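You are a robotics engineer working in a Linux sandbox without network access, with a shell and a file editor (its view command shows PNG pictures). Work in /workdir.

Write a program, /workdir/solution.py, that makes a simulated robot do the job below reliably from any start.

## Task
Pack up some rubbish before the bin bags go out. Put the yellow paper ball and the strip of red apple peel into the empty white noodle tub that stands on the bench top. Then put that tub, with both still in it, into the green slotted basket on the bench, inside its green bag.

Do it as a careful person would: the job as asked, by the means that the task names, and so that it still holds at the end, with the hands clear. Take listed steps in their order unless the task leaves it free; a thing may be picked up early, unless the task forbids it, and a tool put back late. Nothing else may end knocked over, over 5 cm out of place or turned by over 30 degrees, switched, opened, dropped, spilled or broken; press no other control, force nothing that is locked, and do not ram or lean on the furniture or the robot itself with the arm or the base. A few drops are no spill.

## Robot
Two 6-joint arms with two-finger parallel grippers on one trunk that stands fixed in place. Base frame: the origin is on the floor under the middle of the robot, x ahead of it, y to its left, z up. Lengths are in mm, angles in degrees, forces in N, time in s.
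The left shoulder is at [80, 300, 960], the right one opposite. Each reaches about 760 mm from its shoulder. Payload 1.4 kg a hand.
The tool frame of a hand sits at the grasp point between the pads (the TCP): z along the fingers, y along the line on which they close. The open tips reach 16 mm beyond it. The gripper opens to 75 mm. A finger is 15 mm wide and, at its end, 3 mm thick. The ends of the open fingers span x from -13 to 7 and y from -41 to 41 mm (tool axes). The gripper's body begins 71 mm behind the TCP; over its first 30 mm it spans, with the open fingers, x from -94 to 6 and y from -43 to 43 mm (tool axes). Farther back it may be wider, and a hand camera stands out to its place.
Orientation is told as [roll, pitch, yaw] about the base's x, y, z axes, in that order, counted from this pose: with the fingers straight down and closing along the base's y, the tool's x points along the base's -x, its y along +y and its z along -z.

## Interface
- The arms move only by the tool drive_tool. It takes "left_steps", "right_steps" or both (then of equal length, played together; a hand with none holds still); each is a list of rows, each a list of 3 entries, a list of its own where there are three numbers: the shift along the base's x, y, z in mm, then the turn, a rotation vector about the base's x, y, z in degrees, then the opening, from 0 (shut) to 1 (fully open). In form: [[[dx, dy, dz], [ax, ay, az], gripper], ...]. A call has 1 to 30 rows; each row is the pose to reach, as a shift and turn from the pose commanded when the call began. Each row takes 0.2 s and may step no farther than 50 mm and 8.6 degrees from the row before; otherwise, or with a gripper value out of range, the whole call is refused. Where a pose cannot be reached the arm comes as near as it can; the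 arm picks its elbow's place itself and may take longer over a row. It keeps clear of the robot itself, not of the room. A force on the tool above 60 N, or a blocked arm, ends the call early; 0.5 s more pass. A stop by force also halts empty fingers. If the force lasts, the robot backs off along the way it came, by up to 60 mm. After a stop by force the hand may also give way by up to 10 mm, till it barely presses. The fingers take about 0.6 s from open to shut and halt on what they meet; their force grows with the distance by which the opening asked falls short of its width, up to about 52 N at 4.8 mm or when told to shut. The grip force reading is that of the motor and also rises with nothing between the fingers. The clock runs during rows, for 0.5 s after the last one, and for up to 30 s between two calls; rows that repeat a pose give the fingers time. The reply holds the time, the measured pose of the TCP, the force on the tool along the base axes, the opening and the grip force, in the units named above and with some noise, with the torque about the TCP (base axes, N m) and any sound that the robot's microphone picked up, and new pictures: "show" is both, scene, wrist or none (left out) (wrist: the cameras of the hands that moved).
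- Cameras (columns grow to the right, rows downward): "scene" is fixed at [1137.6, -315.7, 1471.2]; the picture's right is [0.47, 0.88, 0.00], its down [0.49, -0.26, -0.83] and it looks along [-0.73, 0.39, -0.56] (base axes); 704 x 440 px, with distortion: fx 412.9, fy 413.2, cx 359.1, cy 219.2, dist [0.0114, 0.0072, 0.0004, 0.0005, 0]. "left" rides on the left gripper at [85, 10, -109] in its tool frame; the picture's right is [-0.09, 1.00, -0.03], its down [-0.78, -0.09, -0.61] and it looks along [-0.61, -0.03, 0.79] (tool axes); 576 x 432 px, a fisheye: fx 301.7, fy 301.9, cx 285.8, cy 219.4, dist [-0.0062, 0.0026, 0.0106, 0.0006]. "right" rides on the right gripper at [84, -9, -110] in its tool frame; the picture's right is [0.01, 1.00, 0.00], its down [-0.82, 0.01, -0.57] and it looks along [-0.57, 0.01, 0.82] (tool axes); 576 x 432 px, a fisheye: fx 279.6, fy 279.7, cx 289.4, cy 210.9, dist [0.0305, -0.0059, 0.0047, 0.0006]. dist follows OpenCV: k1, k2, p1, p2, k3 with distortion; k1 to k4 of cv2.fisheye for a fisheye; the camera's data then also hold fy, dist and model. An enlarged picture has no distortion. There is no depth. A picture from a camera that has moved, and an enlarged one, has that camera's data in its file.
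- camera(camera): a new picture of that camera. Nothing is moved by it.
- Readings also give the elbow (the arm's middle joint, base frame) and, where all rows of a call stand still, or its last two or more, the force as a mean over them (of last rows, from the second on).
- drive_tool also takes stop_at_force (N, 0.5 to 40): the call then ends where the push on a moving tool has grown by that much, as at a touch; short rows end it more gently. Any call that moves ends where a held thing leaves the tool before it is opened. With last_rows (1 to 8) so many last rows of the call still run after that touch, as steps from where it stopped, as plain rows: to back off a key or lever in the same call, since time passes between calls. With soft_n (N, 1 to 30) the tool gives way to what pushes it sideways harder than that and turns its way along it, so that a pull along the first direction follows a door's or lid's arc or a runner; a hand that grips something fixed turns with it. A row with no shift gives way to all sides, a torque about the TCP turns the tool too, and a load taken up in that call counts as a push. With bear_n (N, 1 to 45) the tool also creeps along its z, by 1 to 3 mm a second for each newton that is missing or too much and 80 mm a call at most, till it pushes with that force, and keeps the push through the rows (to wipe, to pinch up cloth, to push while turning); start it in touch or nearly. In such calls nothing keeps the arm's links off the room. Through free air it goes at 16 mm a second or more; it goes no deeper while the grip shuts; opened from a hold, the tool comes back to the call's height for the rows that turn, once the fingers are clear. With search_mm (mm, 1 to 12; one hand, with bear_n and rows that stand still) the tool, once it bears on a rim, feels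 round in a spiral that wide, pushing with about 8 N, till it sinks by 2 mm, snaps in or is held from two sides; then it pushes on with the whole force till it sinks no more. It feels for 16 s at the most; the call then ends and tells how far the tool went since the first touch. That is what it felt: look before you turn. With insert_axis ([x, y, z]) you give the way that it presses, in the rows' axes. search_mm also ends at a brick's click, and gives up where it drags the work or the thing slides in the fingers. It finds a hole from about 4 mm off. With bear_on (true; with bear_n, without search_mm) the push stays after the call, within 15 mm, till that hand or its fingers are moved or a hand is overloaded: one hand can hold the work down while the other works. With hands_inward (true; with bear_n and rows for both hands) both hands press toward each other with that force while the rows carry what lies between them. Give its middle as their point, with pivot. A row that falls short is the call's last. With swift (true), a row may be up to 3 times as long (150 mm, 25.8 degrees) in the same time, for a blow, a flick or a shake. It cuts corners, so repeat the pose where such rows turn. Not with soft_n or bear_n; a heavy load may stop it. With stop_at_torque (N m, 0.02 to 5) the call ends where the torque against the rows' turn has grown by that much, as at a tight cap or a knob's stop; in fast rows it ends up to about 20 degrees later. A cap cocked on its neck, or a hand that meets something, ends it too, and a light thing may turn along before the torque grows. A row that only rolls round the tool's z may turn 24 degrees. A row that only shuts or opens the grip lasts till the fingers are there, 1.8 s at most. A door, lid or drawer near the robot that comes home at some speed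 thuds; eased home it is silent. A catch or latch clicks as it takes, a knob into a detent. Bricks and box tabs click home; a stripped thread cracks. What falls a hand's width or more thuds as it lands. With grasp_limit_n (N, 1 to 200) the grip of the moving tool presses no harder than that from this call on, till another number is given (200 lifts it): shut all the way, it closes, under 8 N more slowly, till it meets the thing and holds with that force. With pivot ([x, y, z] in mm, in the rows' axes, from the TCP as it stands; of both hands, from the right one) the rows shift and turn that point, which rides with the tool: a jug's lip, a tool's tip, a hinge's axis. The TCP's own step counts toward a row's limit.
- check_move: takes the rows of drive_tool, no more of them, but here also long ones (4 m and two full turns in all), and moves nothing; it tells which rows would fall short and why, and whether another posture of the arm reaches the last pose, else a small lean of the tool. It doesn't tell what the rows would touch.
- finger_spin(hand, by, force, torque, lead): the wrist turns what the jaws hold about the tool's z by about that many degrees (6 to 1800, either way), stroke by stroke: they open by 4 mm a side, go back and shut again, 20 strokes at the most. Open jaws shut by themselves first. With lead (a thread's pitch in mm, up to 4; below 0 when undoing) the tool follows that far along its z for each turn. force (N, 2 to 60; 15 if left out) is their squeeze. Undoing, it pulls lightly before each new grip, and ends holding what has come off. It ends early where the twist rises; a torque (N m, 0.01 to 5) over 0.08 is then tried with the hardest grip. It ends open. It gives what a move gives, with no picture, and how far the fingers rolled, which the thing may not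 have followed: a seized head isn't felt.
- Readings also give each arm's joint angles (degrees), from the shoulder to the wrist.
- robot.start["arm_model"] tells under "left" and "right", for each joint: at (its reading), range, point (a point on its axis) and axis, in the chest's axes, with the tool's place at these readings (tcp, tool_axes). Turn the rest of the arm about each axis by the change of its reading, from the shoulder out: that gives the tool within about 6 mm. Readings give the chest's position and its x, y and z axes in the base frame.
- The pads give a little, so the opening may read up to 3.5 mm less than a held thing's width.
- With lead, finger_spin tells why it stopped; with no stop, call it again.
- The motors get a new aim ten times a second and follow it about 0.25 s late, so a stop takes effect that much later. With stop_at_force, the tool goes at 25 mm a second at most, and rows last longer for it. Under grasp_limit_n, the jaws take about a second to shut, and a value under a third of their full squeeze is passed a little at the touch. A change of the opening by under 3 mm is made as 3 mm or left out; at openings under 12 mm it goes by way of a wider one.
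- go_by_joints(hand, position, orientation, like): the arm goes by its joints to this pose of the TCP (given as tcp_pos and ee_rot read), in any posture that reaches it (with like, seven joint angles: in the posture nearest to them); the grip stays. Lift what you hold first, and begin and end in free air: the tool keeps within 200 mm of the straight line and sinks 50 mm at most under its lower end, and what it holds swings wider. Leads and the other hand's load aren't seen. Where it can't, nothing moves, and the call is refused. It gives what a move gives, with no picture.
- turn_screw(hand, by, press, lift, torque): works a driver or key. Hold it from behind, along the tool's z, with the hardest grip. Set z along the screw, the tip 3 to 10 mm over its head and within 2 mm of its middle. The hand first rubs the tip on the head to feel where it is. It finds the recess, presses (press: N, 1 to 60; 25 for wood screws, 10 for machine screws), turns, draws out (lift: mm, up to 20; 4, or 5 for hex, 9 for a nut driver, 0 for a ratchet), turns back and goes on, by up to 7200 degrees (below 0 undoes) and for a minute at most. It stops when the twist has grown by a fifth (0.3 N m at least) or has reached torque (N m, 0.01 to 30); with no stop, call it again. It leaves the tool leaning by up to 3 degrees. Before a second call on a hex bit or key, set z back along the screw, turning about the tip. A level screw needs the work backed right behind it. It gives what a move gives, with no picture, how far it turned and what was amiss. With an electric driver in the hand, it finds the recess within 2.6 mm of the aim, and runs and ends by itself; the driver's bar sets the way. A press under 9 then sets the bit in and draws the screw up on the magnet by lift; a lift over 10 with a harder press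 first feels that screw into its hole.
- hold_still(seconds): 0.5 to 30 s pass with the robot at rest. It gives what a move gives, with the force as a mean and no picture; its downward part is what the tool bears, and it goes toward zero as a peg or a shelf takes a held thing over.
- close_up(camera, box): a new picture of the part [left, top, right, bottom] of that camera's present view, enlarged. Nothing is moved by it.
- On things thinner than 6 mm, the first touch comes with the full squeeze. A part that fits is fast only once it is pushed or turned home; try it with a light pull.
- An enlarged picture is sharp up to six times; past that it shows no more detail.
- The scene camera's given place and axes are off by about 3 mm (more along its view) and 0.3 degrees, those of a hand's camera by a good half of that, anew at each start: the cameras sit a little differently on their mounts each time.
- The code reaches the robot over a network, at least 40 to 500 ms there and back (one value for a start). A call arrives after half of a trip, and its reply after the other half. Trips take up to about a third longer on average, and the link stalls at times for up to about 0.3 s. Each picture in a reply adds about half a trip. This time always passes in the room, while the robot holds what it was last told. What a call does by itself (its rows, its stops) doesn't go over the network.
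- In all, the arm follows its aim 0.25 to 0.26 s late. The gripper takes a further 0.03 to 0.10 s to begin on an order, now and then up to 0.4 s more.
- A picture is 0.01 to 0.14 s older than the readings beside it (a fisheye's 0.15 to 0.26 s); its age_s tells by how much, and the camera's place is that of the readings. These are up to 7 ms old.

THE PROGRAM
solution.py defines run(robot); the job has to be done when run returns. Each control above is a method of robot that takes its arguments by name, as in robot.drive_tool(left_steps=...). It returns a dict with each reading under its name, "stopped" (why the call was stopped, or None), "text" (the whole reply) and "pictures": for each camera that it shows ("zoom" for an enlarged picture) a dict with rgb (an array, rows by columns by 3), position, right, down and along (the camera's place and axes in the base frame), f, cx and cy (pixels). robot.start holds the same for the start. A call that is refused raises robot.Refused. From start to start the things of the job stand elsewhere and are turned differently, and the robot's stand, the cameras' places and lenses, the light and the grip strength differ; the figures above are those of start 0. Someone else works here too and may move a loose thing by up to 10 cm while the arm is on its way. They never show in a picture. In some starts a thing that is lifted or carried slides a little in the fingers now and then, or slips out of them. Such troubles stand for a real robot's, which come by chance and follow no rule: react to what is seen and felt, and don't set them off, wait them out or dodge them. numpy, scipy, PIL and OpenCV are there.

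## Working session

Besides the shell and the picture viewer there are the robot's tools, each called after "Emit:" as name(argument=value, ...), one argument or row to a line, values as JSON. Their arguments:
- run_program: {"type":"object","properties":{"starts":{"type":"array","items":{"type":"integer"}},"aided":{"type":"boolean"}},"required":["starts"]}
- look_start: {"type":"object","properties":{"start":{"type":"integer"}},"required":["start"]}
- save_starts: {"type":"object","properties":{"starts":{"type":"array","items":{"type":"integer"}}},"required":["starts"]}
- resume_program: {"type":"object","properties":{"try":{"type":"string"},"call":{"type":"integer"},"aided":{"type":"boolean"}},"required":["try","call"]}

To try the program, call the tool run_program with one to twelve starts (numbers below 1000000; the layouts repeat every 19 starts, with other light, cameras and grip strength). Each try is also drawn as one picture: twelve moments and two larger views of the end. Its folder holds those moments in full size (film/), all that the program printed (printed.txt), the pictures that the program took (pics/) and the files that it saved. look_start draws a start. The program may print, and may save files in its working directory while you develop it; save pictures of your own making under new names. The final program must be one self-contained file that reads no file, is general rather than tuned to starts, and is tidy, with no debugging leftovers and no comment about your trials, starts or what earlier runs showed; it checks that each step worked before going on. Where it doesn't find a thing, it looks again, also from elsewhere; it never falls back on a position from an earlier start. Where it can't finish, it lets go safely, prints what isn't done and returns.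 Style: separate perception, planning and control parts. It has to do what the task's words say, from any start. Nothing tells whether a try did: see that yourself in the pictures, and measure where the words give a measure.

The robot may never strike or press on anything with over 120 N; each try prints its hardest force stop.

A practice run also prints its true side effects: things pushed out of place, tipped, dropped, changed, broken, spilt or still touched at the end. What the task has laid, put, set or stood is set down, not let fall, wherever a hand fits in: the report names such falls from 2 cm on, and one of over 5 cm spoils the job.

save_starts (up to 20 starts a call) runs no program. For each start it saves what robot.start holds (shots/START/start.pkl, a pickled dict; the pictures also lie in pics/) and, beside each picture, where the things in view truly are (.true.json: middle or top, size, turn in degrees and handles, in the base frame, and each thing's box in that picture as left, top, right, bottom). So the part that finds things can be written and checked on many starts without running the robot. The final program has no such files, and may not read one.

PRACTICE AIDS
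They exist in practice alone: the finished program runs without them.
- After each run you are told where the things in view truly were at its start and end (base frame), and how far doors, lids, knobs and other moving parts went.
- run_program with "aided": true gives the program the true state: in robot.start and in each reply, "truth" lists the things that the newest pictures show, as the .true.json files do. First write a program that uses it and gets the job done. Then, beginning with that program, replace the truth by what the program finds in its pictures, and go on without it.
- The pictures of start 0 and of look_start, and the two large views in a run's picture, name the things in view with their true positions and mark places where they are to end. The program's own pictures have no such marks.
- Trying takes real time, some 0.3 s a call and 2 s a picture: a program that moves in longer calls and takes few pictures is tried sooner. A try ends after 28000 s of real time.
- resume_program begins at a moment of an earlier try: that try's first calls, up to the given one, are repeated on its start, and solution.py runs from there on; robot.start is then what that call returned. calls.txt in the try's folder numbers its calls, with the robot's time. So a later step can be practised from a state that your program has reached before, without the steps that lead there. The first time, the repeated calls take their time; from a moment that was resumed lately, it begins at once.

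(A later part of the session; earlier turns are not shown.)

View /workdir/view/ov0.png

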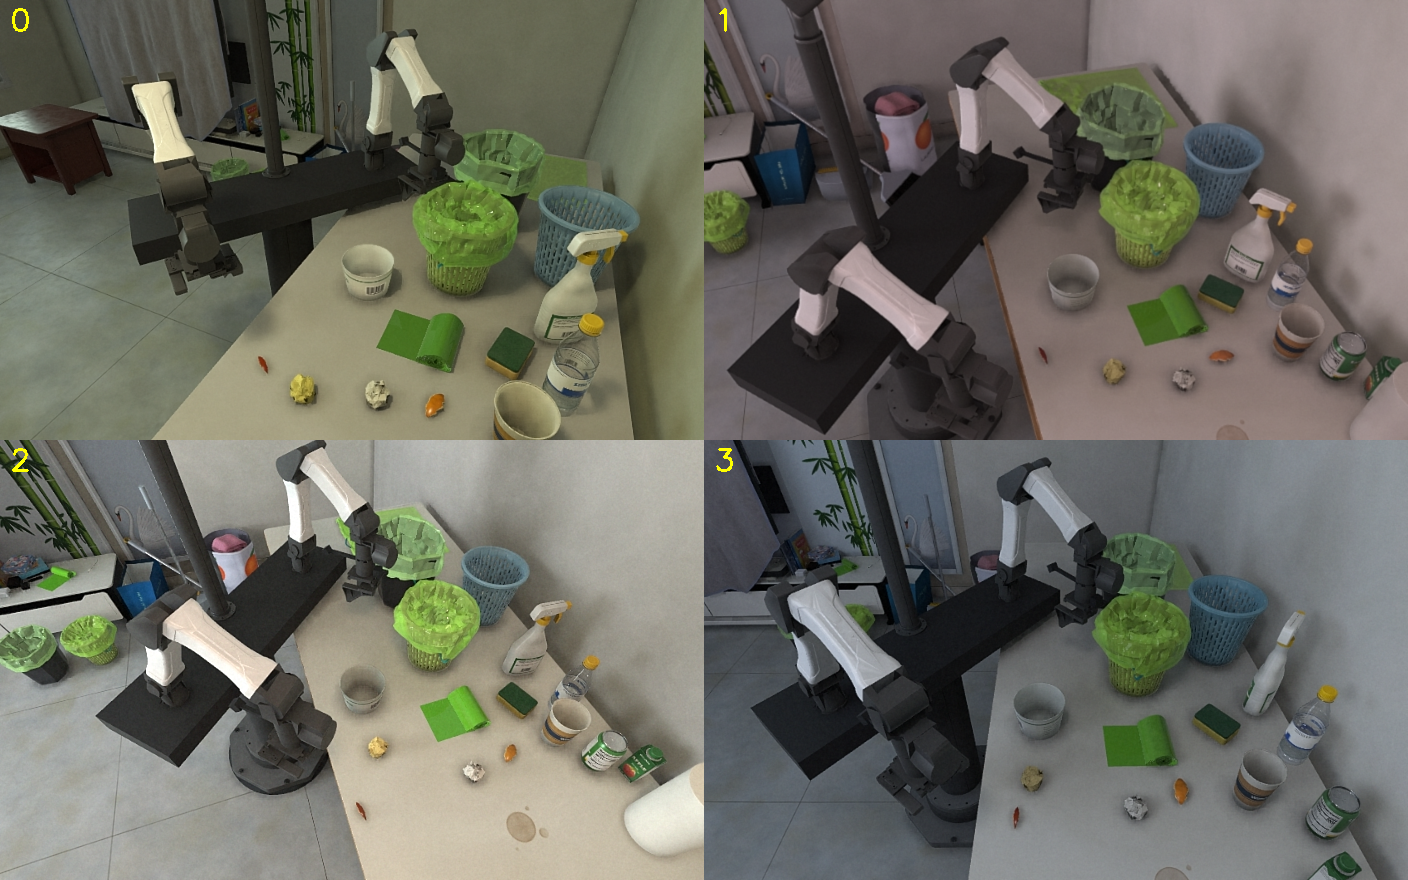

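View /workdir/view/ov1.png

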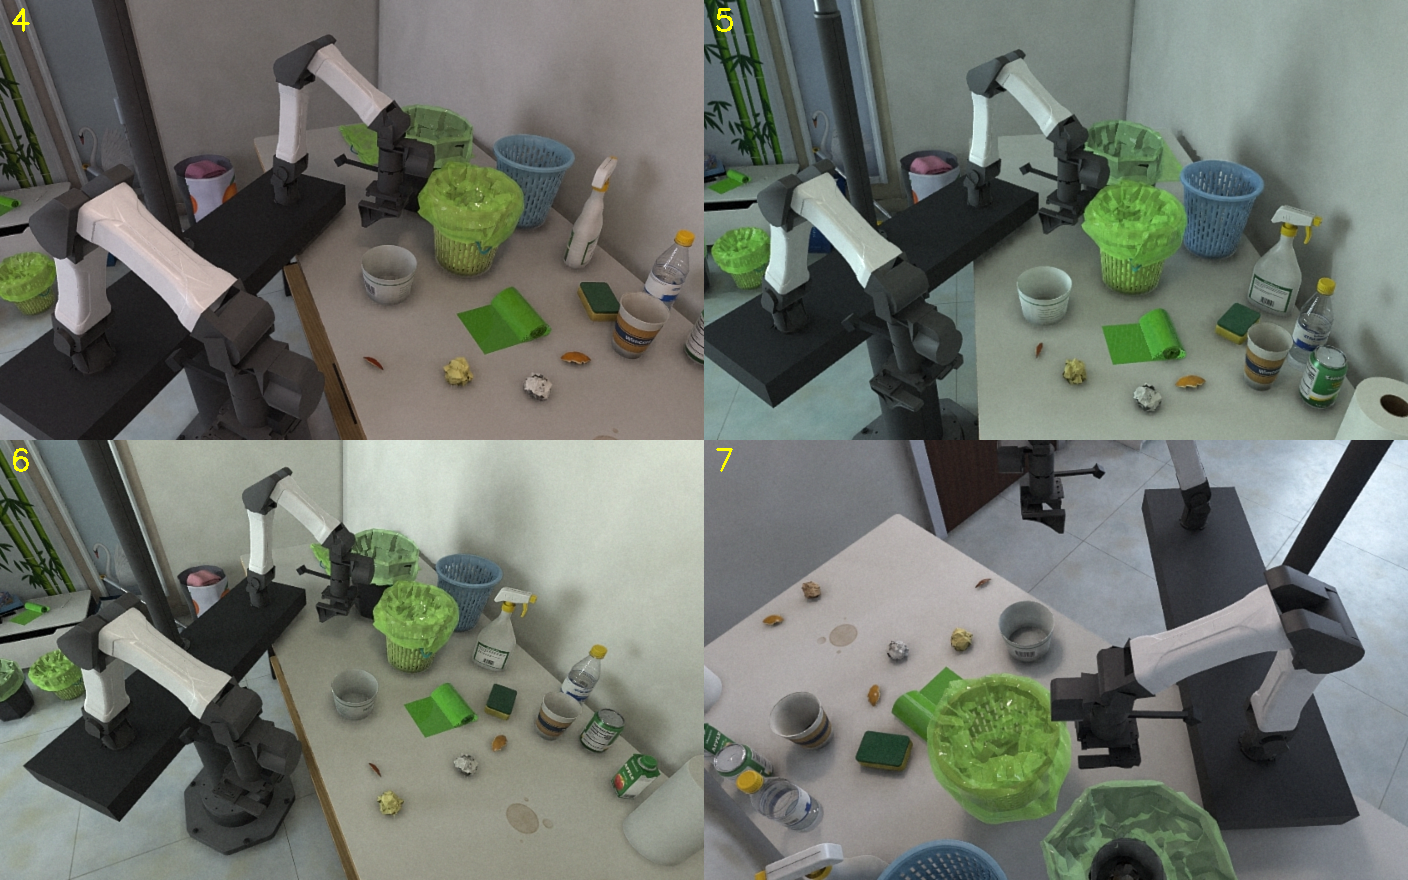

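View /workdir/view/ov2.png

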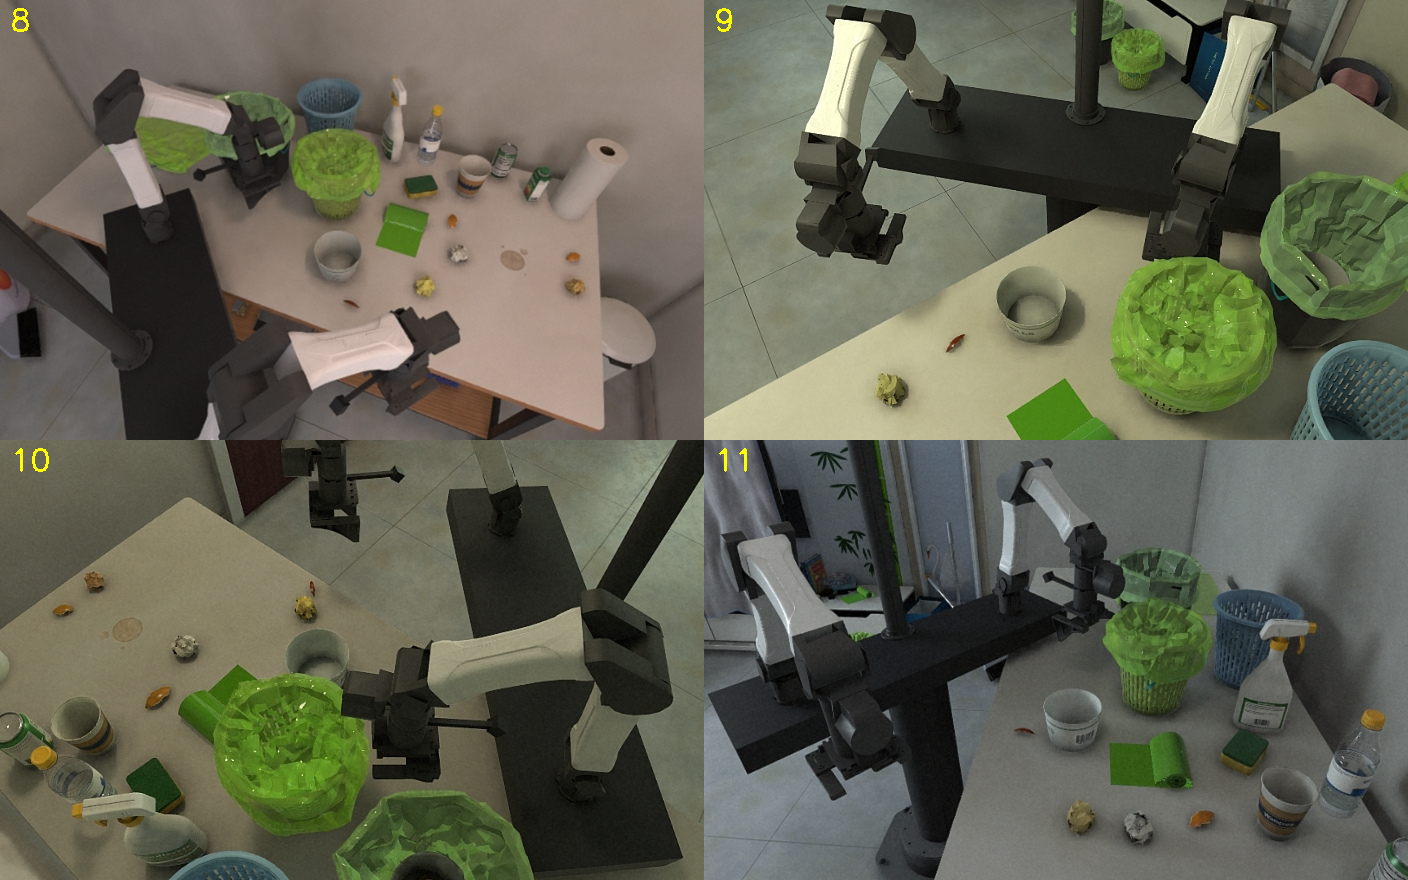

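View /workdir/view/ov3.png

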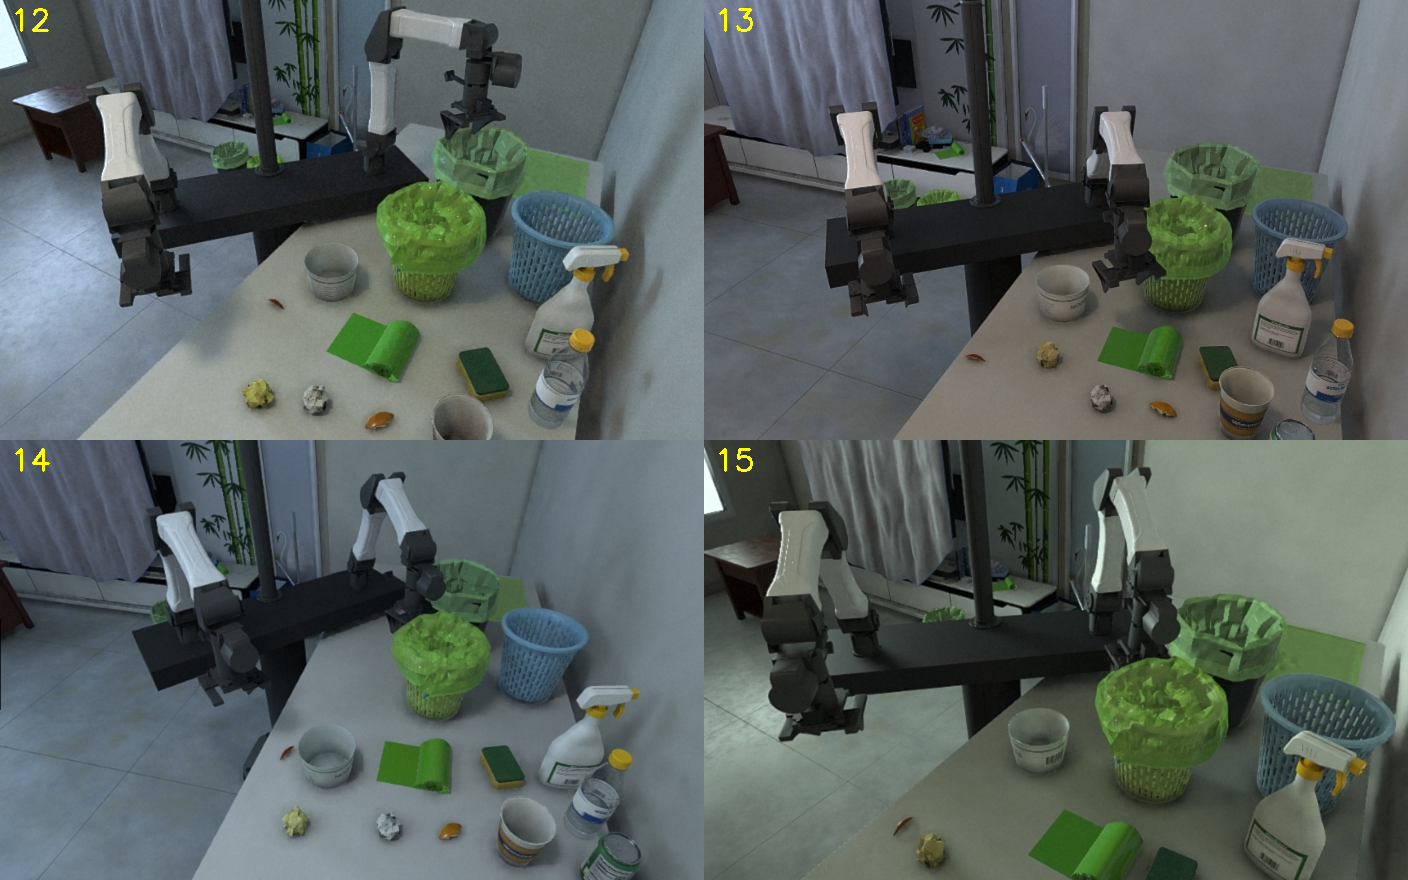

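```bash
cd /workdir && cat > solution.py <<'E'
import numpy as np, pickle, time
def proj(p,X):
    d=np.array(X)-p['position']; z=d@p['along']
    return p['cx']+p['f']*(d@p['right'])/z, p['cy']+p['f']*(d@p['down'])/z
def run(robot):
    s=robot.start; sc=s['pictures']['scene']
    log=[s]
    def zoom(X,h=60):
        u,v=proj(sc,X)
        r=robot.close_up(camera='scene',box=[int(u-h*1.3),int(v-h),int(u+h*1.3),int(v+h)])
        log.append(r); print(r['text']); print({k:(v if k!='rgb' else v.shape) for k,v in r['pictures']['zoom'].items()}); print(list(r))
    def mv(d,a,g,n):
        r=robot.drive_tool(right_steps=[[[x*(i+1)/n for x in d],[x*(i+1)/n for x in a],g] for i in range(n)]+[[d,a,g]]*2,show='wrist')
        log.append(r); print(r['text']); return r
    zoom(np.array(s['right_tcp_pos'])+[0,0,90])
    r=mv([0,0,60],[0,0,60],1,10)
    zoom(np.array(r['right_tcp_pos'])+[0,0,90])
    r=mv([0,0,0],[0,0,30],0,10)
    zoom(np.array(r['right_tcp_pos'])+[0,0,90])
    r=mv([0,0,0],[0,0,-90],0,12)
    zoom(np.array(r['right_tcp_pos'])+[0,0,90])
    r=mv([0,0,0],[0,0,-90],0.3,12)
    zoom(np.array(r['right_tcp_pos'])+[0,0,90])
    zoom([543,267,880],70)
    zoom([466,57,803],40)
    zoom([620,-210,770],40)
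    pickle.dump(log,open('log.pkl','wb'))
E
```

```text
(no output)
```

Emit:
run_program(
  starts=[0],
  aided=true,
)

```text
start 0: the program ran to its end; ended at 17 s after 12 calls; force stops 0; side effects: none; picture: runs/002_start0/film.png
truly, at the start (base frame, mm): paper ball middle [667.0, -192.0, 784.0], turned -10.0 degrees; noodle tub middle [466.0, 57.0, 803.0], turned -34.0 degrees; apple peel middle [570.0, -241.0, 766.0], turned -175.0 degrees; waste basket middle [543.0, 267.0, 865.0], turned 39.0 degrees; black bin's bag middle [379.0, 515.0, 905.0]; black waste bin middle [376.0, 520.0, 880.0], turned 39.0 degrees; black bin's bag drawstring middle [380.0, 518.0, 929.0]; green basket's bag middle [541.0, 268.0, 899.0]; green basket's bag drawstring middle [544.0, 276.0, 901.0]; waste basket middle [661.0, 518.0, 865.0], turned 39.0 degrees; paper ball middle [742.0, -74.0, 781.0], turned -29.0 degrees; outer folded bag strip middle [682.0, 97.0, 772.0], its own corners [[562.0, 77.0, 760.0], [638.0, -16.0, 760.0], [721.0, 51.0, 761.0], [645.0, 144.0, 761.0]], 37% lying open; bin bag roll middle [698.0, 110.0, 779.0], turned -51.0 degrees; inner folded bag strip middle [698.0, 110.0, 776.0], its own corners [[646.0, 145.0, 760.0], [721.0, 52.0, 761.0], [738.0, 65.0, 761.0], [662.0, 158.0, 761.0]], 15% lying open
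truly, at the end (base frame, mm): paper ball middle [667.0, -192.0, 784.0], turned -10.0 degrees; noodle tub middle [466.0, 57.0, 803.0], turned -34.0 degrees; apple peel middle [570.0, -241.0, 766.0], turned -175.0 degrees; waste basket middle [543.0, 267.0, 865.0], turned 39.0 degrees; black bin's bag middle [379.0, 515.0, 905.0]; black waste bin middle [376.0, 520.0, 880.0], turned 39.0 degrees; black bin's bag drawstring middle [380.0, 518.0, 929.0]; green basket's bag middle [541.0, 268.0, 899.0]; green basket's bag drawstring middle [544.0, 276.0, 901.0]; waste basket middle [661.0, 518.0, 865.0], turned 39.0 degrees; outer folded bag strip middle [682.0, 97.0, 772.0], its own corners [[562.0, 77.0, 760.0], [638.0, -16.0, 760.0], [721.0, 51.0, 761.0], [645.0, 144.0, 761.0]], 37% lying open; paper ball middle [742.0, -74.0, 781.0], turned -29.0 degrees; bin bag roll middle [698.0, 110.0, 779.0], turned -51.0 degrees; inner folded bag strip middle [698.0, 110.0, 776.0], its own corners [[646.0, 145.0, 760.0], [721.0, 52.0, 761.0], [738.0, 65.0, 761.0], [662.0, 158.0, 761.0]], 15% lying open
0.126, 'rgb': (442, 704, 3)}
['stopped', 'text', '3.68 times; it has an f, cx and cy of its own', 'truth', 'pictures']
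t: 15.4
left_tcp_pos: [304.7, 299.3, 883.7]
left_ee_rot: [-0.4, 0.2, -0.3]
left_wrist_force: [-0.7, -0.2, -0.5]
left_mean force: [0.32, 0.19, 0.25]
left_wrist_torque: [-0.02, 0.0, -0.01]
left_gripper_width: 75.0
left_grip_force: 0.1
left_joint angles: [0.0, 8.0, 0.0, 118.5, 53.7, 89.6, -0.3]
left_elbow: [116.9, 299.9, 1220.9]
right_tcp_pos: [397.3, -298.6, 941.8]
right_ee_rot: [-0.9, -0.1, -89.0]
right_wrist_force: [5.9, -1.0, 1.1]
right_mean force: [4.16, -0.33, 0.8]
right_wrist_torque: [0.01, 0.05, 0.06]
right_gripper_width: 22.1
right_grip_force: 0.0
right_joint angles: [-7.1, 16.4, 0.0, 94.5, 70.0, 90.3, 81.9]
right_elbow: [154.0, -312.0, 1213.0]
right joints allow a turn about the tool's z of: [30.0, -210.0]
chest position: [0.0, 0.0, 960.0]
chest axes: [[1.0, 0.0, 0.0], [0.0, 1.0, 0.0], [0.0, 0.0, 1.0]]
3.68 times; it has an f, cx and cy of its own
{'position': array([1137.6, -315.7, 1471.2]), 'right': array([0.4671, 0.8842, 0.    ]), 'down': array([ 0.4935, -0.2607, -0.8298]), 'along': array([-0.7337,  0.3876, -0.5581]), 'f': 1521.4, 'cx': 983.9, 'cy': 232.5, 'age_s': 0.134, 'rgb': (442, 704, 3)}
['stopped', 'text', '3.68 times; it has an f, cx and cy of its own', 'truth', 'pictures']
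3.16 times; it has an f, cx and cy of its own
{'position': array([1137.6, -315.7, 1471.2]), 'right': array([0.4671, 0.8842, 0.    ]), 'down': array([ 0.4935, -0.2607, -0.8298]), 'along': array([-0.7337,  0.3876, -0.5581]), 'f': 1303.9, 'cx': 43.8, 'cy': 161.4, 'age_s': 0.109, 'rgb': (442, 704, 3)}
['stopped', 'text', '3.16 times; it has an f, cx and cy of its own', 'truth', 'pictures']
5.53 times; it has an f, cx and cy of its own
{'position': array([1137.6, -315.7, 1471.2]), 'right': array([0.4671, 0.8842, 0.    ]), 'down': array([ 0.4935, -0.2607, -0.8298]), 'along': array([-0.7337,  0.3876, -0.5581]), 'f': 2282.9, 'cx': 319.5, 'cy': -59.6, 'age_s': 0.118, 'rgb': (442, 704, 3)}
['stopped', 'text', '5.53 times; it has an f, cx and cy of its own', 'truth', 'pictures']
5.55 times; it has an f, cx and cy of its own
{'position': array([1137.6, -315.7, 1471.2]), 'right': array([0.4671, 0.8842, 0.    ]), 'down': array([ 0.4935, -0.2607, -0.8298]), 'along': array([-0.7337,  0.3876, -0.5581]), 'f': 2292.2, 'cx': 773.5, 'cy': -618.7, 'age_s': 0.127, 'rgb': (442, 704, 3)}
['stopped', 'text', '5.55 times; it has an f, cx and cy of its own', 'truth', 'pictures']
```

```bash
cd /workdir && ls runs/002_start0 runs/002_start0/pics; cat runs/002_start0/calls.txt | cut -c1-200; grep -E "^right_(tcp|ee|joint|wrist_f|mean)" runs/002_start0/printed.txt; cat > dev/mont.py <<'E'
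import sys,cv2,numpy as np
out,cols,w=sys.argv[1],int(sys.argv[2]),int(sys.argv[3])
ims=[]
for f in sys.argv[4:]:
    im=cv2.imread(f); h=int(w*0.75)
    s=min(w/im.shape[1],h/im.shape[0]); im=cv2.resize(im,None,fx=s,fy=s,interpolation=cv2.INTER_AREA if s<1 else cv2.INTER_CUBIC)
    im=(255*(im/255.)**0.75).astype(np.uint8)
    cv2.putText(im,f.split('/')[-1][:-4],(4,14),0,0.45,(0,255,255),1)
    ims.append(im)
H=max(i.shape[0] for i in ims)
ims=[np.pad(i,((0,H-i.shape[0]),(0,w-i.shape[1]),(0,0))) for i in ims]
while len(ims)%cols: ims.append(np.zeros_like(ims[0]))
cv2.imwrite(out,np.vstack([np.hstack(ims[i:i+cols]) for i in range(0,len(ims),cols)]))
E
python3 dev/mont.py view/a.png 3 560 runs/002_start0/pics/*zoom*.png
```

```text
runs/002_start0:
calls.txt
film
film.png
log.pkl
pics
printed.txt
solution.py

runs/002_start0/pics:
000_left.json
000_left.png
000_right.json
000_right.png
000_scene.json
000_scene.png
001_zoom.json
001_zoom.png
002_right.json
002_right.png
003_zoom.json
003_zoom.png
004_right.json
004_right.png
006_zoom.json
006_zoom.png
007_right.json
007_right.png
008_zoom.json
008_zoom.png
009_right.json
009_right.png
011_zoom.json
011_zoom.png
012_zoom.json
012_zoom.png
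013_zoom.json
013_zoom.png
014_zoom.json
014_zoom.png
1 0.2 s close_up
2 3.5 s drive_tool
3 3.9 s close_up
4 7.2 s drive_tool
5 7.6 s close_up
6 11.3 s drive_tool
7 11.7 s close_up
8 15.4 s drive_tool
9 15.8 s close_up
10 16.2 s close_up
11 16.6 s close_up
12 17.1 s close_up
right_tcp_pos: [397.7, -301.9, 940.4]
right_ee_rot: [-0.2, 0.4, 59.9]
right_wrist_force: [2.0, -1.2, -0.9]
right_mean force: [2.75, 0.01, -1.15]
right_joint angles: [6.0, 20.2, 0.0, 89.8, 70.0, 90.4, -53.9]
right_tcp_pos: [398.1, -299.7, 941.6]
right_ee_rot: [-0.1, 0.0, 90.0]
right_wrist_force: [4.0, -1.0, 0.7]
right_mean force: [5.37, 0.22, 1.33]
right_joint angles: [7.4, 15.4, 0.0, 95.7, 68.7, 90.0, -82.5]
right_tcp_pos: [395.4, -298.1, 945.3]
right_ee_rot: [-0.4, -0.4, 1.4]
right_wrist_force: [-4.0, 0.9, -1.9]
right_mean force: [-4.72, 0.6, -1.49]
right_joint angles: [0.6, 23.7, 0.0, 83.7, 72.3, 90.4, -0.8]
right_tcp_pos: [397.3, -298.6, 941.8]
right_ee_rot: [-0.9, -0.1, -89.0]
right_wrist_force: [5.9, -1.0, 1.1]
right_mean force: [4.16, -0.33, 0.8]
right_joint angles: [-7.1, 16.4, 0.0, 94.5, 70.0, 90.3, 81.9]
```

View /workdir/view/a.png

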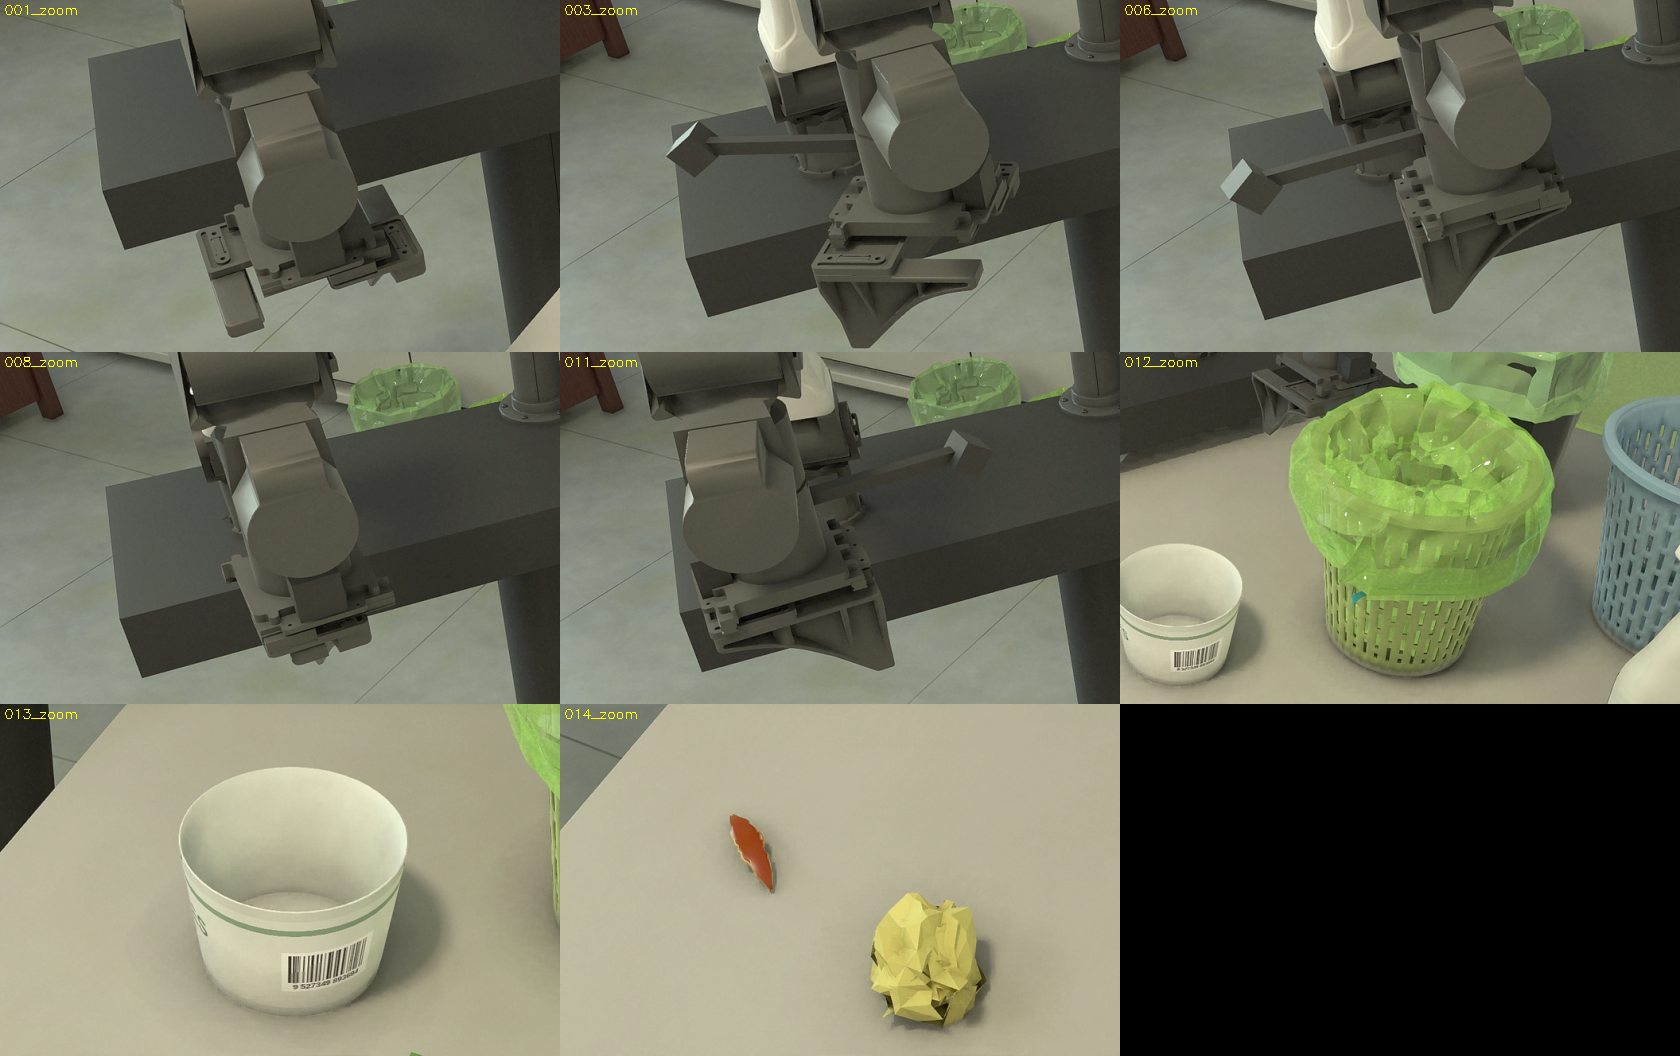

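```bash
cd /workdir && cat > dev/kin0.py <<'E'
import pickle,numpy as np
from scipy.spatial.transform import Rotation as Rot
np.set_printoptions(precision=3,suppress=True)
def chain(m,q):
    T=np.eye(4); pts=[];axs=[]
    for i in range(7):
        a=np.array(m['axis'][i]);p=np.array(m['point'][i])
        pts.append(T[:3,:3]@p+T[:3,3]); axs.append(T[:3,:3]@a)
        if np.linalg.norm(a)<.5: continue
        R=Rot.from_rotvec(a/np.linalg.norm(a)*np.radians(q[i]-m['at'][i])).as_matrix()
        M=np.eye(4);M[:3,:3]=R;M[:3,3]=p-R@p;T=T@M
    return np.array(pts),np.array(axs),T[:3,:3]@m['tcp']+T[:3,3],T[:3,:3]@np.array(m['tool_axes']).T
for s in (0,5,12):
  d=pickle.load(open(f'shots/{s}/start.pkl','rb'))
  for h in('left','right'):
    p,a,t,R=chain(d['arm_model'][h],[0,0,0,90,90,90,0])
    print(s,h,p.round(1).tolist(),a.round(2).tolist(),t,R.ravel())
R0=np.diag([-1.,1,-1])
for s in range(20):
  d=pickle.load(open(f'shots/{s}/start.pkl','rb'))
  o=[]
  for h in('left','right'):
    R=Rot.from_euler('xyz',d[h+'_ee_rot'],degrees=True).as_matrix()@R0;p=d['pictures'][h]
    o+=[(R.T@(p['position']-d[h+'_tcp_pos'])).round(0),(R.T@p['along']).round(2),p['f'],p['model'],p['rgb'].shape[1]]
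  print(s,*o,d['pictures']['scene']['f'],d['pictures']['scene']['model'])
E
python3 dev/kin0.py
cat > solution.py <<'E'
import numpy as np, pickle, time
from scipy.spatial.transform import Rotation as Rot
R0=np.diag([-1.,1,-1])
def proj(p,X):
    d=np.array(X)-p['position']; z=d@p['along']
    return p['cx']+p['f']*(d@p['right'])/z, p['cy']+p['f']*(d@p['down'])/z
def run(robot):
    s=robot.start; sc=s['pictures']['scene']
    log=[]
    cur=[np.array(s['right_tcp_pos']),Rot.from_euler('xyz',s['right_ee_rot'],degrees=True).as_matrix()@R0]
    def go(P,R,g):
        d=P-cur[0]; a=Rot.from_matrix(R@cur[1].T).as_rotvec(degrees=True)
        n=int(max(np.linalg.norm(d)/40,np.linalg.norm(a)/8,3))+1
        r=robot.drive_tool(right_steps=[[list(d*min(1,(i+1)/n)),list(a*min(1,(i+1)/n)),g] for i in range(n+2)])
        cur[:]=[P,R]
        u,v=proj(sc,P+R@[0,0,-70]);h=55
        z=robot.close_up(camera='scene',box=[int(u-h*1.6),int(v-h),int(u+h*1.6),int(v+h)])
        print(P,r['right_tcp_pos'],r['right_joint angles'],r['stopped'])
        log.append((r,z))
    P=np.array([480.,-310,1050]); v=sc['position']-(P+[-30,0,50]); v/=np.linalg.norm(v)
    y=np.cross([0,0,1],v);y/=np.linalg.norm(y)
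    Rx=np.c_[-v,y,np.cross(-v,y)]
    go(P,Rx,1);go(P,Rx,0)
    Ry=Rx@Rot.from_euler('z',90,degrees=True).as_matrix()
    go(P,Ry,0);go(P,Ry,1)
    P=np.array([600.,-310,1180]); v=sc['position']-P; v/=np.linalg.norm(v)
    y=np.cross([0,0,1],v);y/=np.linalg.norm(y)
    Rz=np.c_[np.cross(y,v),y,v]
    go(P,Rz,1);go(P,Rz,0)
    pickle.dump(log,open('log.pkl','wb'))
E
```

```text
0 left [[60.0, 300.0, -40.9], [80.0, 300.0, 0.0], [80.0, 300.0, 0.0], [80.0, 300.0, 264.0], [325.0, 299.9, 324.0], [364.4, 300.0, 249.9], [324.9, 300.0, 214.7]] [[0.0, 0.0, -1.0], [-0.0, 1.0, 0.0], [0.0, 0.0, 0.0], [-0.0, 1.0, -0.0], [-0.0, 1.0, -0.0], [1.0, 0.0, -0.0], [0.0, -0.0, 1.0]] [280.98  300.006  83.665] [-1. -0. -0. -0.  1.  0.  0.  0. -1.]
0 right [[60.0, -300.0, -40.9], [80.0, -300.0, 0.0], [80.0, -300.0, 0.0], [80.0, -300.0, 264.0], [325.0, -300.0, 324.1], [364.4, -300.0, 250.0], [325.0, -300.0, 214.8]] [[0.0, 0.0, 1.0], [0.0, 1.0, 0.0], [0.0, 0.0, 0.0], [0.0, 1.0, 0.0], [0.0, 1.0, -0.0], [-1.0, 0.0, -0.0], [0.0, -0.0, -1.0]] [ 280.956 -300.036   83.701] [-1.  0.  0.  0.  1. -0. -0. -0. -1.]
5 left [[60.0, 300.0, -40.9], [80.0, 300.0, 0.0], [80.0, 300.0, 0.0], [80.0, 300.0, 264.0], [325.0, 300.0, 324.0], [364.4, 300.0, 250.0], [325.0, 300.0, 214.7]] [[0.0, 0.0, -1.0], [0.0, 1.0, 0.0], [0.0, 0.0, 0.0], [0.0, 1.0, -0.0], [0.0, 1.0, 0.0], [1.0, -0.0, 0.0], [-0.0, -0.0, 1.0]] [281.014 299.969  83.675] [-1.  0.  0.  0.  1.  0.  0.  0. -1.]
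5 right [[60.0, -300.0, -40.9], [80.0, -300.0, -0.0], [80.0, -300.0, -0.0], [80.0, -300.0, 264.0], [325.0, -300.0, 324.0], [364.5, -300.0, 250.0], [325.0, -300.0, 214.7]] [[0.0, 0.0, 1.0], [-0.0, 1.0, 0.0], [0.0, 0.0, 0.0], [-0.0, 1.0, 0.0], [-0.0, 1.0, 0.0], [-1.0, -0.0, 0.0], [-0.0, -0.0, -1.0]] [ 281.029 -299.964   83.737] [-1.  0. -0.  0.  1. -0.  0. -0. -1.]
12 left [[60.0, 300.0, -40.9], [80.0, 299.9, 0.0], [80.0, 299.9, 0.0], [80.0, 300.0, 264.0], [325.0, 300.0, 324.0], [364.5, 300.0, 250.0], [325.0, 300.0, 214.7]] [[0.0, 0.0, -1.0], [0.0, 1.0, 0.0], [0.0, 0.0, 0.0], [0.0, 1.0, -0.0], [0.0, 1.0, -0.0], [1.0, -0.0, -0.0], [0.0, -0.0, 1.0]] [280.99  300.02   83.708] [-1.  0. -0.  0.  1.  0.  0.  0. -1.]
12 right [[60.0, -300.0, -40.9], [80.0, -299.9, 0.0], [80.0, -299.9, 0.0], [80.0, -299.9, 264.0], [325.0, -300.0, 324.0], [364.5, -300.0, 249.9], [325.0, -299.9, 214.7]] [[0.0, 0.0, 1.0], [-0.0, 1.0, 0.0], [0.0, 0.0, 0.0], [-0.0, 1.0, -0.0], [-0.0, 1.0, -0.0], [-1.0, -0.0, 0.0], [-0.0, 0.0, -1.0]] [ 280.997 -299.983   83.671] [-1. -0. -0. -0.  1.  0.  0.  0. -1.]
0 [  86.   10. -109.] [-0.61 -0.03  0.79] 301.7 fisheye 576 [  84.   -9. -108.] [-0.57  0.01  0.82] 279.6 fisheye 576 412.9 radial
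1 [  80.    8. -110.] [-0.63 -0.04  0.78] 309.2 fisheye 576 [  82.   -4. -110.] [-0.59  0.11  0.8 ] 298.9 fisheye 576 585.4 radial
2 [  84.   13. -110.] [-0.67 -0.03  0.74] 303.7 fisheye 576 [  81.  -14. -111.] [-0.64  0.04  0.77] 313.4 fisheye 576 376.9 radial
3 [  77.   13. -107.] [-0.67 -0.12  0.73] 309.3 fisheye 576 [  86.   -8. -108.] [-0.54  0.07  0.84] 306.2 fisheye 576 406.8 radial
4 [  76.   11. -107.] [-0.59 -0.1   0.8 ] 298.1 fisheye 576 [  80.  -12. -106.] [-0.65  0.04  0.76] 308.1 fisheye 576 486.2 radial
5 [  79.    6. -110.] [-0.67 -0.01  0.74] 294.8 fisheye 576 [  83.   -6. -110.] [-0.59  0.13  0.8 ] 317.0 fisheye 576 603.1 radial
6 [  86.   13. -110.] [-0.59 -0.    0.81] 306.2 fisheye 576 [  83.   -4. -107.] [-0.67  0.06  0.74] 293.2 fisheye 576 377.4 radial
7 [  80.   14. -110.] [-0.67 -0.11  0.73] 318.4 fisheye 576 [  76.  -11. -106.] [-0.62  0.04  0.78] 317.5 fisheye 576 478.7 radial
8 [  82.   11. -109.] [-0.54 -0.06  0.84] 326.4 fisheye 576 [  85.  -11. -109.] [-0.62  0.02  0.78] 305.3 fisheye 576 384.6 radial
9 [  82.   11. -109.] [-0.62 -0.09  0.78] 294.7 fisheye 576 [  84.   -7. -108.] [-0.67  0.07  0.74] 290.3 fisheye 576 573.9 radial
10 [  80.   11. -108.] [-0.61 -0.11  0.79] 300.3 fisheye 576 [  78.   -7. -109.] [-0.58  0.02  0.82] 289.2 fisheye 576 527.6 radial
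11 [  82.   12. -108.] [-0.65 -0.03  0.76] 303.4 fisheye 576 [  84.  -13. -106.] [-0.65  0.13  0.74] 294.3 fisheye 576 458.4 radial
12 [  81.   13. -109.] [-0.55 -0.12  0.82] 299.0 fisheye 576 [  81.   -2. -105.] [-0.56 -0.01  0.83] 282.3 fisheye 576 429.1 radial
13 [  79.   12. -110.] [-0.56 -0.01  0.83] 287.4 fisheye 576 [  82.   -7. -106.] [-0.61 -0.    0.8 ] 311.0 fisheye 576 573.9 radial
14 [  82.    4. -107.] [-0.61 -0.06  0.79] 311.4 fisheye 576 [  84.   -8. -105.] [-0.64  0.04  0.77] 308.0 fisheye 576 399.3 radial
15 [  79.    4. -106.] [-0.65 -0.01  0.76] 305.2 fisheye 576 [  86.  -10. -110.] [-0.6  -0.01  0.8 ] 300.5 fisheye 576 487.1 radial
16 [  84.   11. -111.] [-0.67 -0.08  0.74] 297.2 fisheye 576 [  78.  -12. -108.] [-0.56  0.03  0.82] 284.7 fisheye 576 531.8 radial
17 [  85.   13. -107.] [-0.68 -0.01  0.74] 308.1 fisheye 576 [  79.   -6. -109.] [-0.64  0.01  0.77] 321.8 fisheye 576 448.9 radial
18 [  83.   12. -112.] [-0.57 -0.06  0.82] 319.4 fisheye 576 [  78.   -8. -106.] [-0.55 -0.01  0.83] 313.2 fisheye 576 395.5 radial
19 [  78.   14. -109.] [-0.53 -0.11  0.84] 322.8 fisheye 576 [  83.  -10. -108.] [-0.59  0.05  0.81] 324.1 fisheye 576 398.9 radial
```

Emit:
run_program(
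  starts=[0],
  aided=true,
)

```text
start 0: the program ran to its end; ended at 20 s after 12 calls; force stops 0; side effects: none; picture: runs/003_start0/film.png
truly, at the start (base frame, mm): paper ball middle [667.0, -192.0, 784.0], turned -10.0 degrees; noodle tub middle [466.0, 57.0, 803.0], turned -34.0 degrees; apple peel middle [570.0, -241.0, 766.0], turned -175.0 degrees; waste basket middle [543.0, 267.0, 865.0], turned 39.0 degrees; black bin's bag middle [379.0, 515.0, 905.0]; black waste bin middle [376.0, 520.0, 880.0], turned 39.0 degrees; black bin's bag drawstring middle [380.0, 518.0, 929.0]; green basket's bag middle [541.0, 268.0, 899.0]; green basket's bag drawstring middle [544.0, 276.0, 901.0]; waste basket middle [661.0, 518.0, 865.0], turned 39.0 degrees; paper ball middle [742.0, -74.0, 781.0], turned -29.0 degrees; outer folded bag strip middle [682.0, 97.0, 772.0], its own corners [[562.0, 77.0, 760.0], [638.0, -16.0, 760.0], [721.0, 51.0, 761.0], [645.0, 144.0, 761.0]], 37% lying open; bin bag roll middle [698.0, 110.0, 779.0], turned -51.0 degrees; inner folded bag strip middle [698.0, 110.0, 776.0], its own corners [[646.0, 145.0, 760.0], [721.0, 52.0, 761.0], [738.0, 65.0, 761.0], [662.0, 158.0, 761.0]], 15% lying open
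truly, at the end (base frame, mm): paper ball middle [667.0, -192.0, 784.0], turned -10.0 degrees; noodle tub middle [466.0, 57.0, 803.0], turned -34.0 degrees; apple peel middle [570.0, -241.0, 766.0], turned -175.0 degrees; waste basket middle [543.0, 267.0, 865.0], turned 39.0 degrees; black bin's bag middle [379.0, 515.0, 905.0]; black waste bin middle [376.0, 520.0, 880.0], turned 39.0 degrees; black bin's bag drawstring middle [380.0, 518.0, 929.0]; green basket's bag middle [541.0, 268.0, 899.0]; green basket's bag drawstring middle [544.0, 276.0, 901.0]; waste basket middle [661.0, 518.0, 865.0], turned 39.0 degrees; outer folded bag strip middle [682.0, 97.0, 772.0], its own corners [[562.0, 77.0, 760.0], [638.0, -16.0, 760.0], [721.0, 51.0, 761.0], [645.0, 144.0, 761.0]], 37% lying open; bin bag roll middle [698.0, 110.0, 779.0], turned -51.0 degrees; inner folded bag strip middle [698.0, 110.0, 776.0], its own corners [[646.0, 145.0, 760.0], [721.0, 52.0, 761.0], [738.0, 65.0, 761.0], [662.0, 158.0, 761.0]], 15% lying open
[ 480. -310. 1050.] [480.3, -307.9, 1044.3] [-1.1, 18.6, 0.0, 69.8, 63.9, 89.7, -0.6] None
[ 480. -310. 1050.] [480.0, -308.0, 1045.7] [-1.1, 18.5, 0.0, 69.5, 64.1, 89.7, -0.6] None
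[ 480. -310. 1050.] [480.1, -309.4, 1046.5] [-8.7, 9.4, 0.0, 85.4, 57.6, 86.1, 82.3] None
[ 480. -310. 1050.] [480.4, -309.2, 1046.8] [-8.8, 9.4, 0.0, 85.5, 57.6, 86.0, 82.5] None
[ 600. -310. 1180.] [597.1, -308.5, 1177.6] [-0.9, 12.8, 0.0, 117.5, -68.1, 90.0, 0.3] None
[ 600. -310. 1180.] [597.3, -308.5, 1178.0] [-0.9, 12.9, 0.0, 117.4, -68.2, 90.1, 0.3] None
```

```bash
cd /workdir && cat > dev/handview.py <<'E'
import pickle,numpy as np,cv2
from scipy.spatial.transform import Rotation as Rot
R0=np.diag([-1.,1,-1])
log=pickle.load(open('runs/003_start0/log.pkl','rb'))
ims=[]
for k,(r,z) in enumerate(log):
    p=z['pictures']['zoom'];R=Rot.from_euler('xyz',r['right_ee_rot'],degrees=True).as_matrix()@R0;P=np.array(r['right_tcp_pos'])
    S=2.2
    a,b=np.meshgrid(np.arange(-125,125,1/S),np.arange(-200,40,1/S))
    if k<2: X=np.stack([0*a-44,a,b],-1)
    elif k<4: X=np.stack([a,0*a,b],-1)
    else: X=np.stack([a,b+80,0*a-60],-1)
    d=X@R.T+P-p['position'];zz=d@p['along']
    u=p['cx']+p['f']*(d@p['right'])/zz;v=p['cy']+p['f']*(d@p['down'])/zz
    im=cv2.remap(p['rgb'][:,:,::-1].copy(),u.astype('f'),v.astype('f'),cv2.INTER_CUBIC)
    im=(255*(im/255.)**0.6).astype(np.uint8); o=im.copy()
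    for t in range(-120,125,20):
        cv2.line(o,(int((t+125)*S),0),(int((t+125)*S),999),(0,255,255),1); cv2.putText(im,str(t),(int((t+125)*S)-10,12),0,.35,(0,0,255))
    for t in range(-200,40,20):
        cv2.line(o,(0,int((t+200)*S)),(999,int((t+200)*S)),(0,255,255),1); cv2.putText(im,str(t+(80 if k>3 else 0)),(0,int((t+200)*S)),0,.35,(0,0,255))
    ims.append(cv2.addWeighted(im,.8,o,.2,0))
cv2.imwrite('view/a.png',np.vstack([np.hstack(ims[::2]),np.hstack(ims[1::2])]))
E
python3 dev/handview.py
```

```text
(no output)
```

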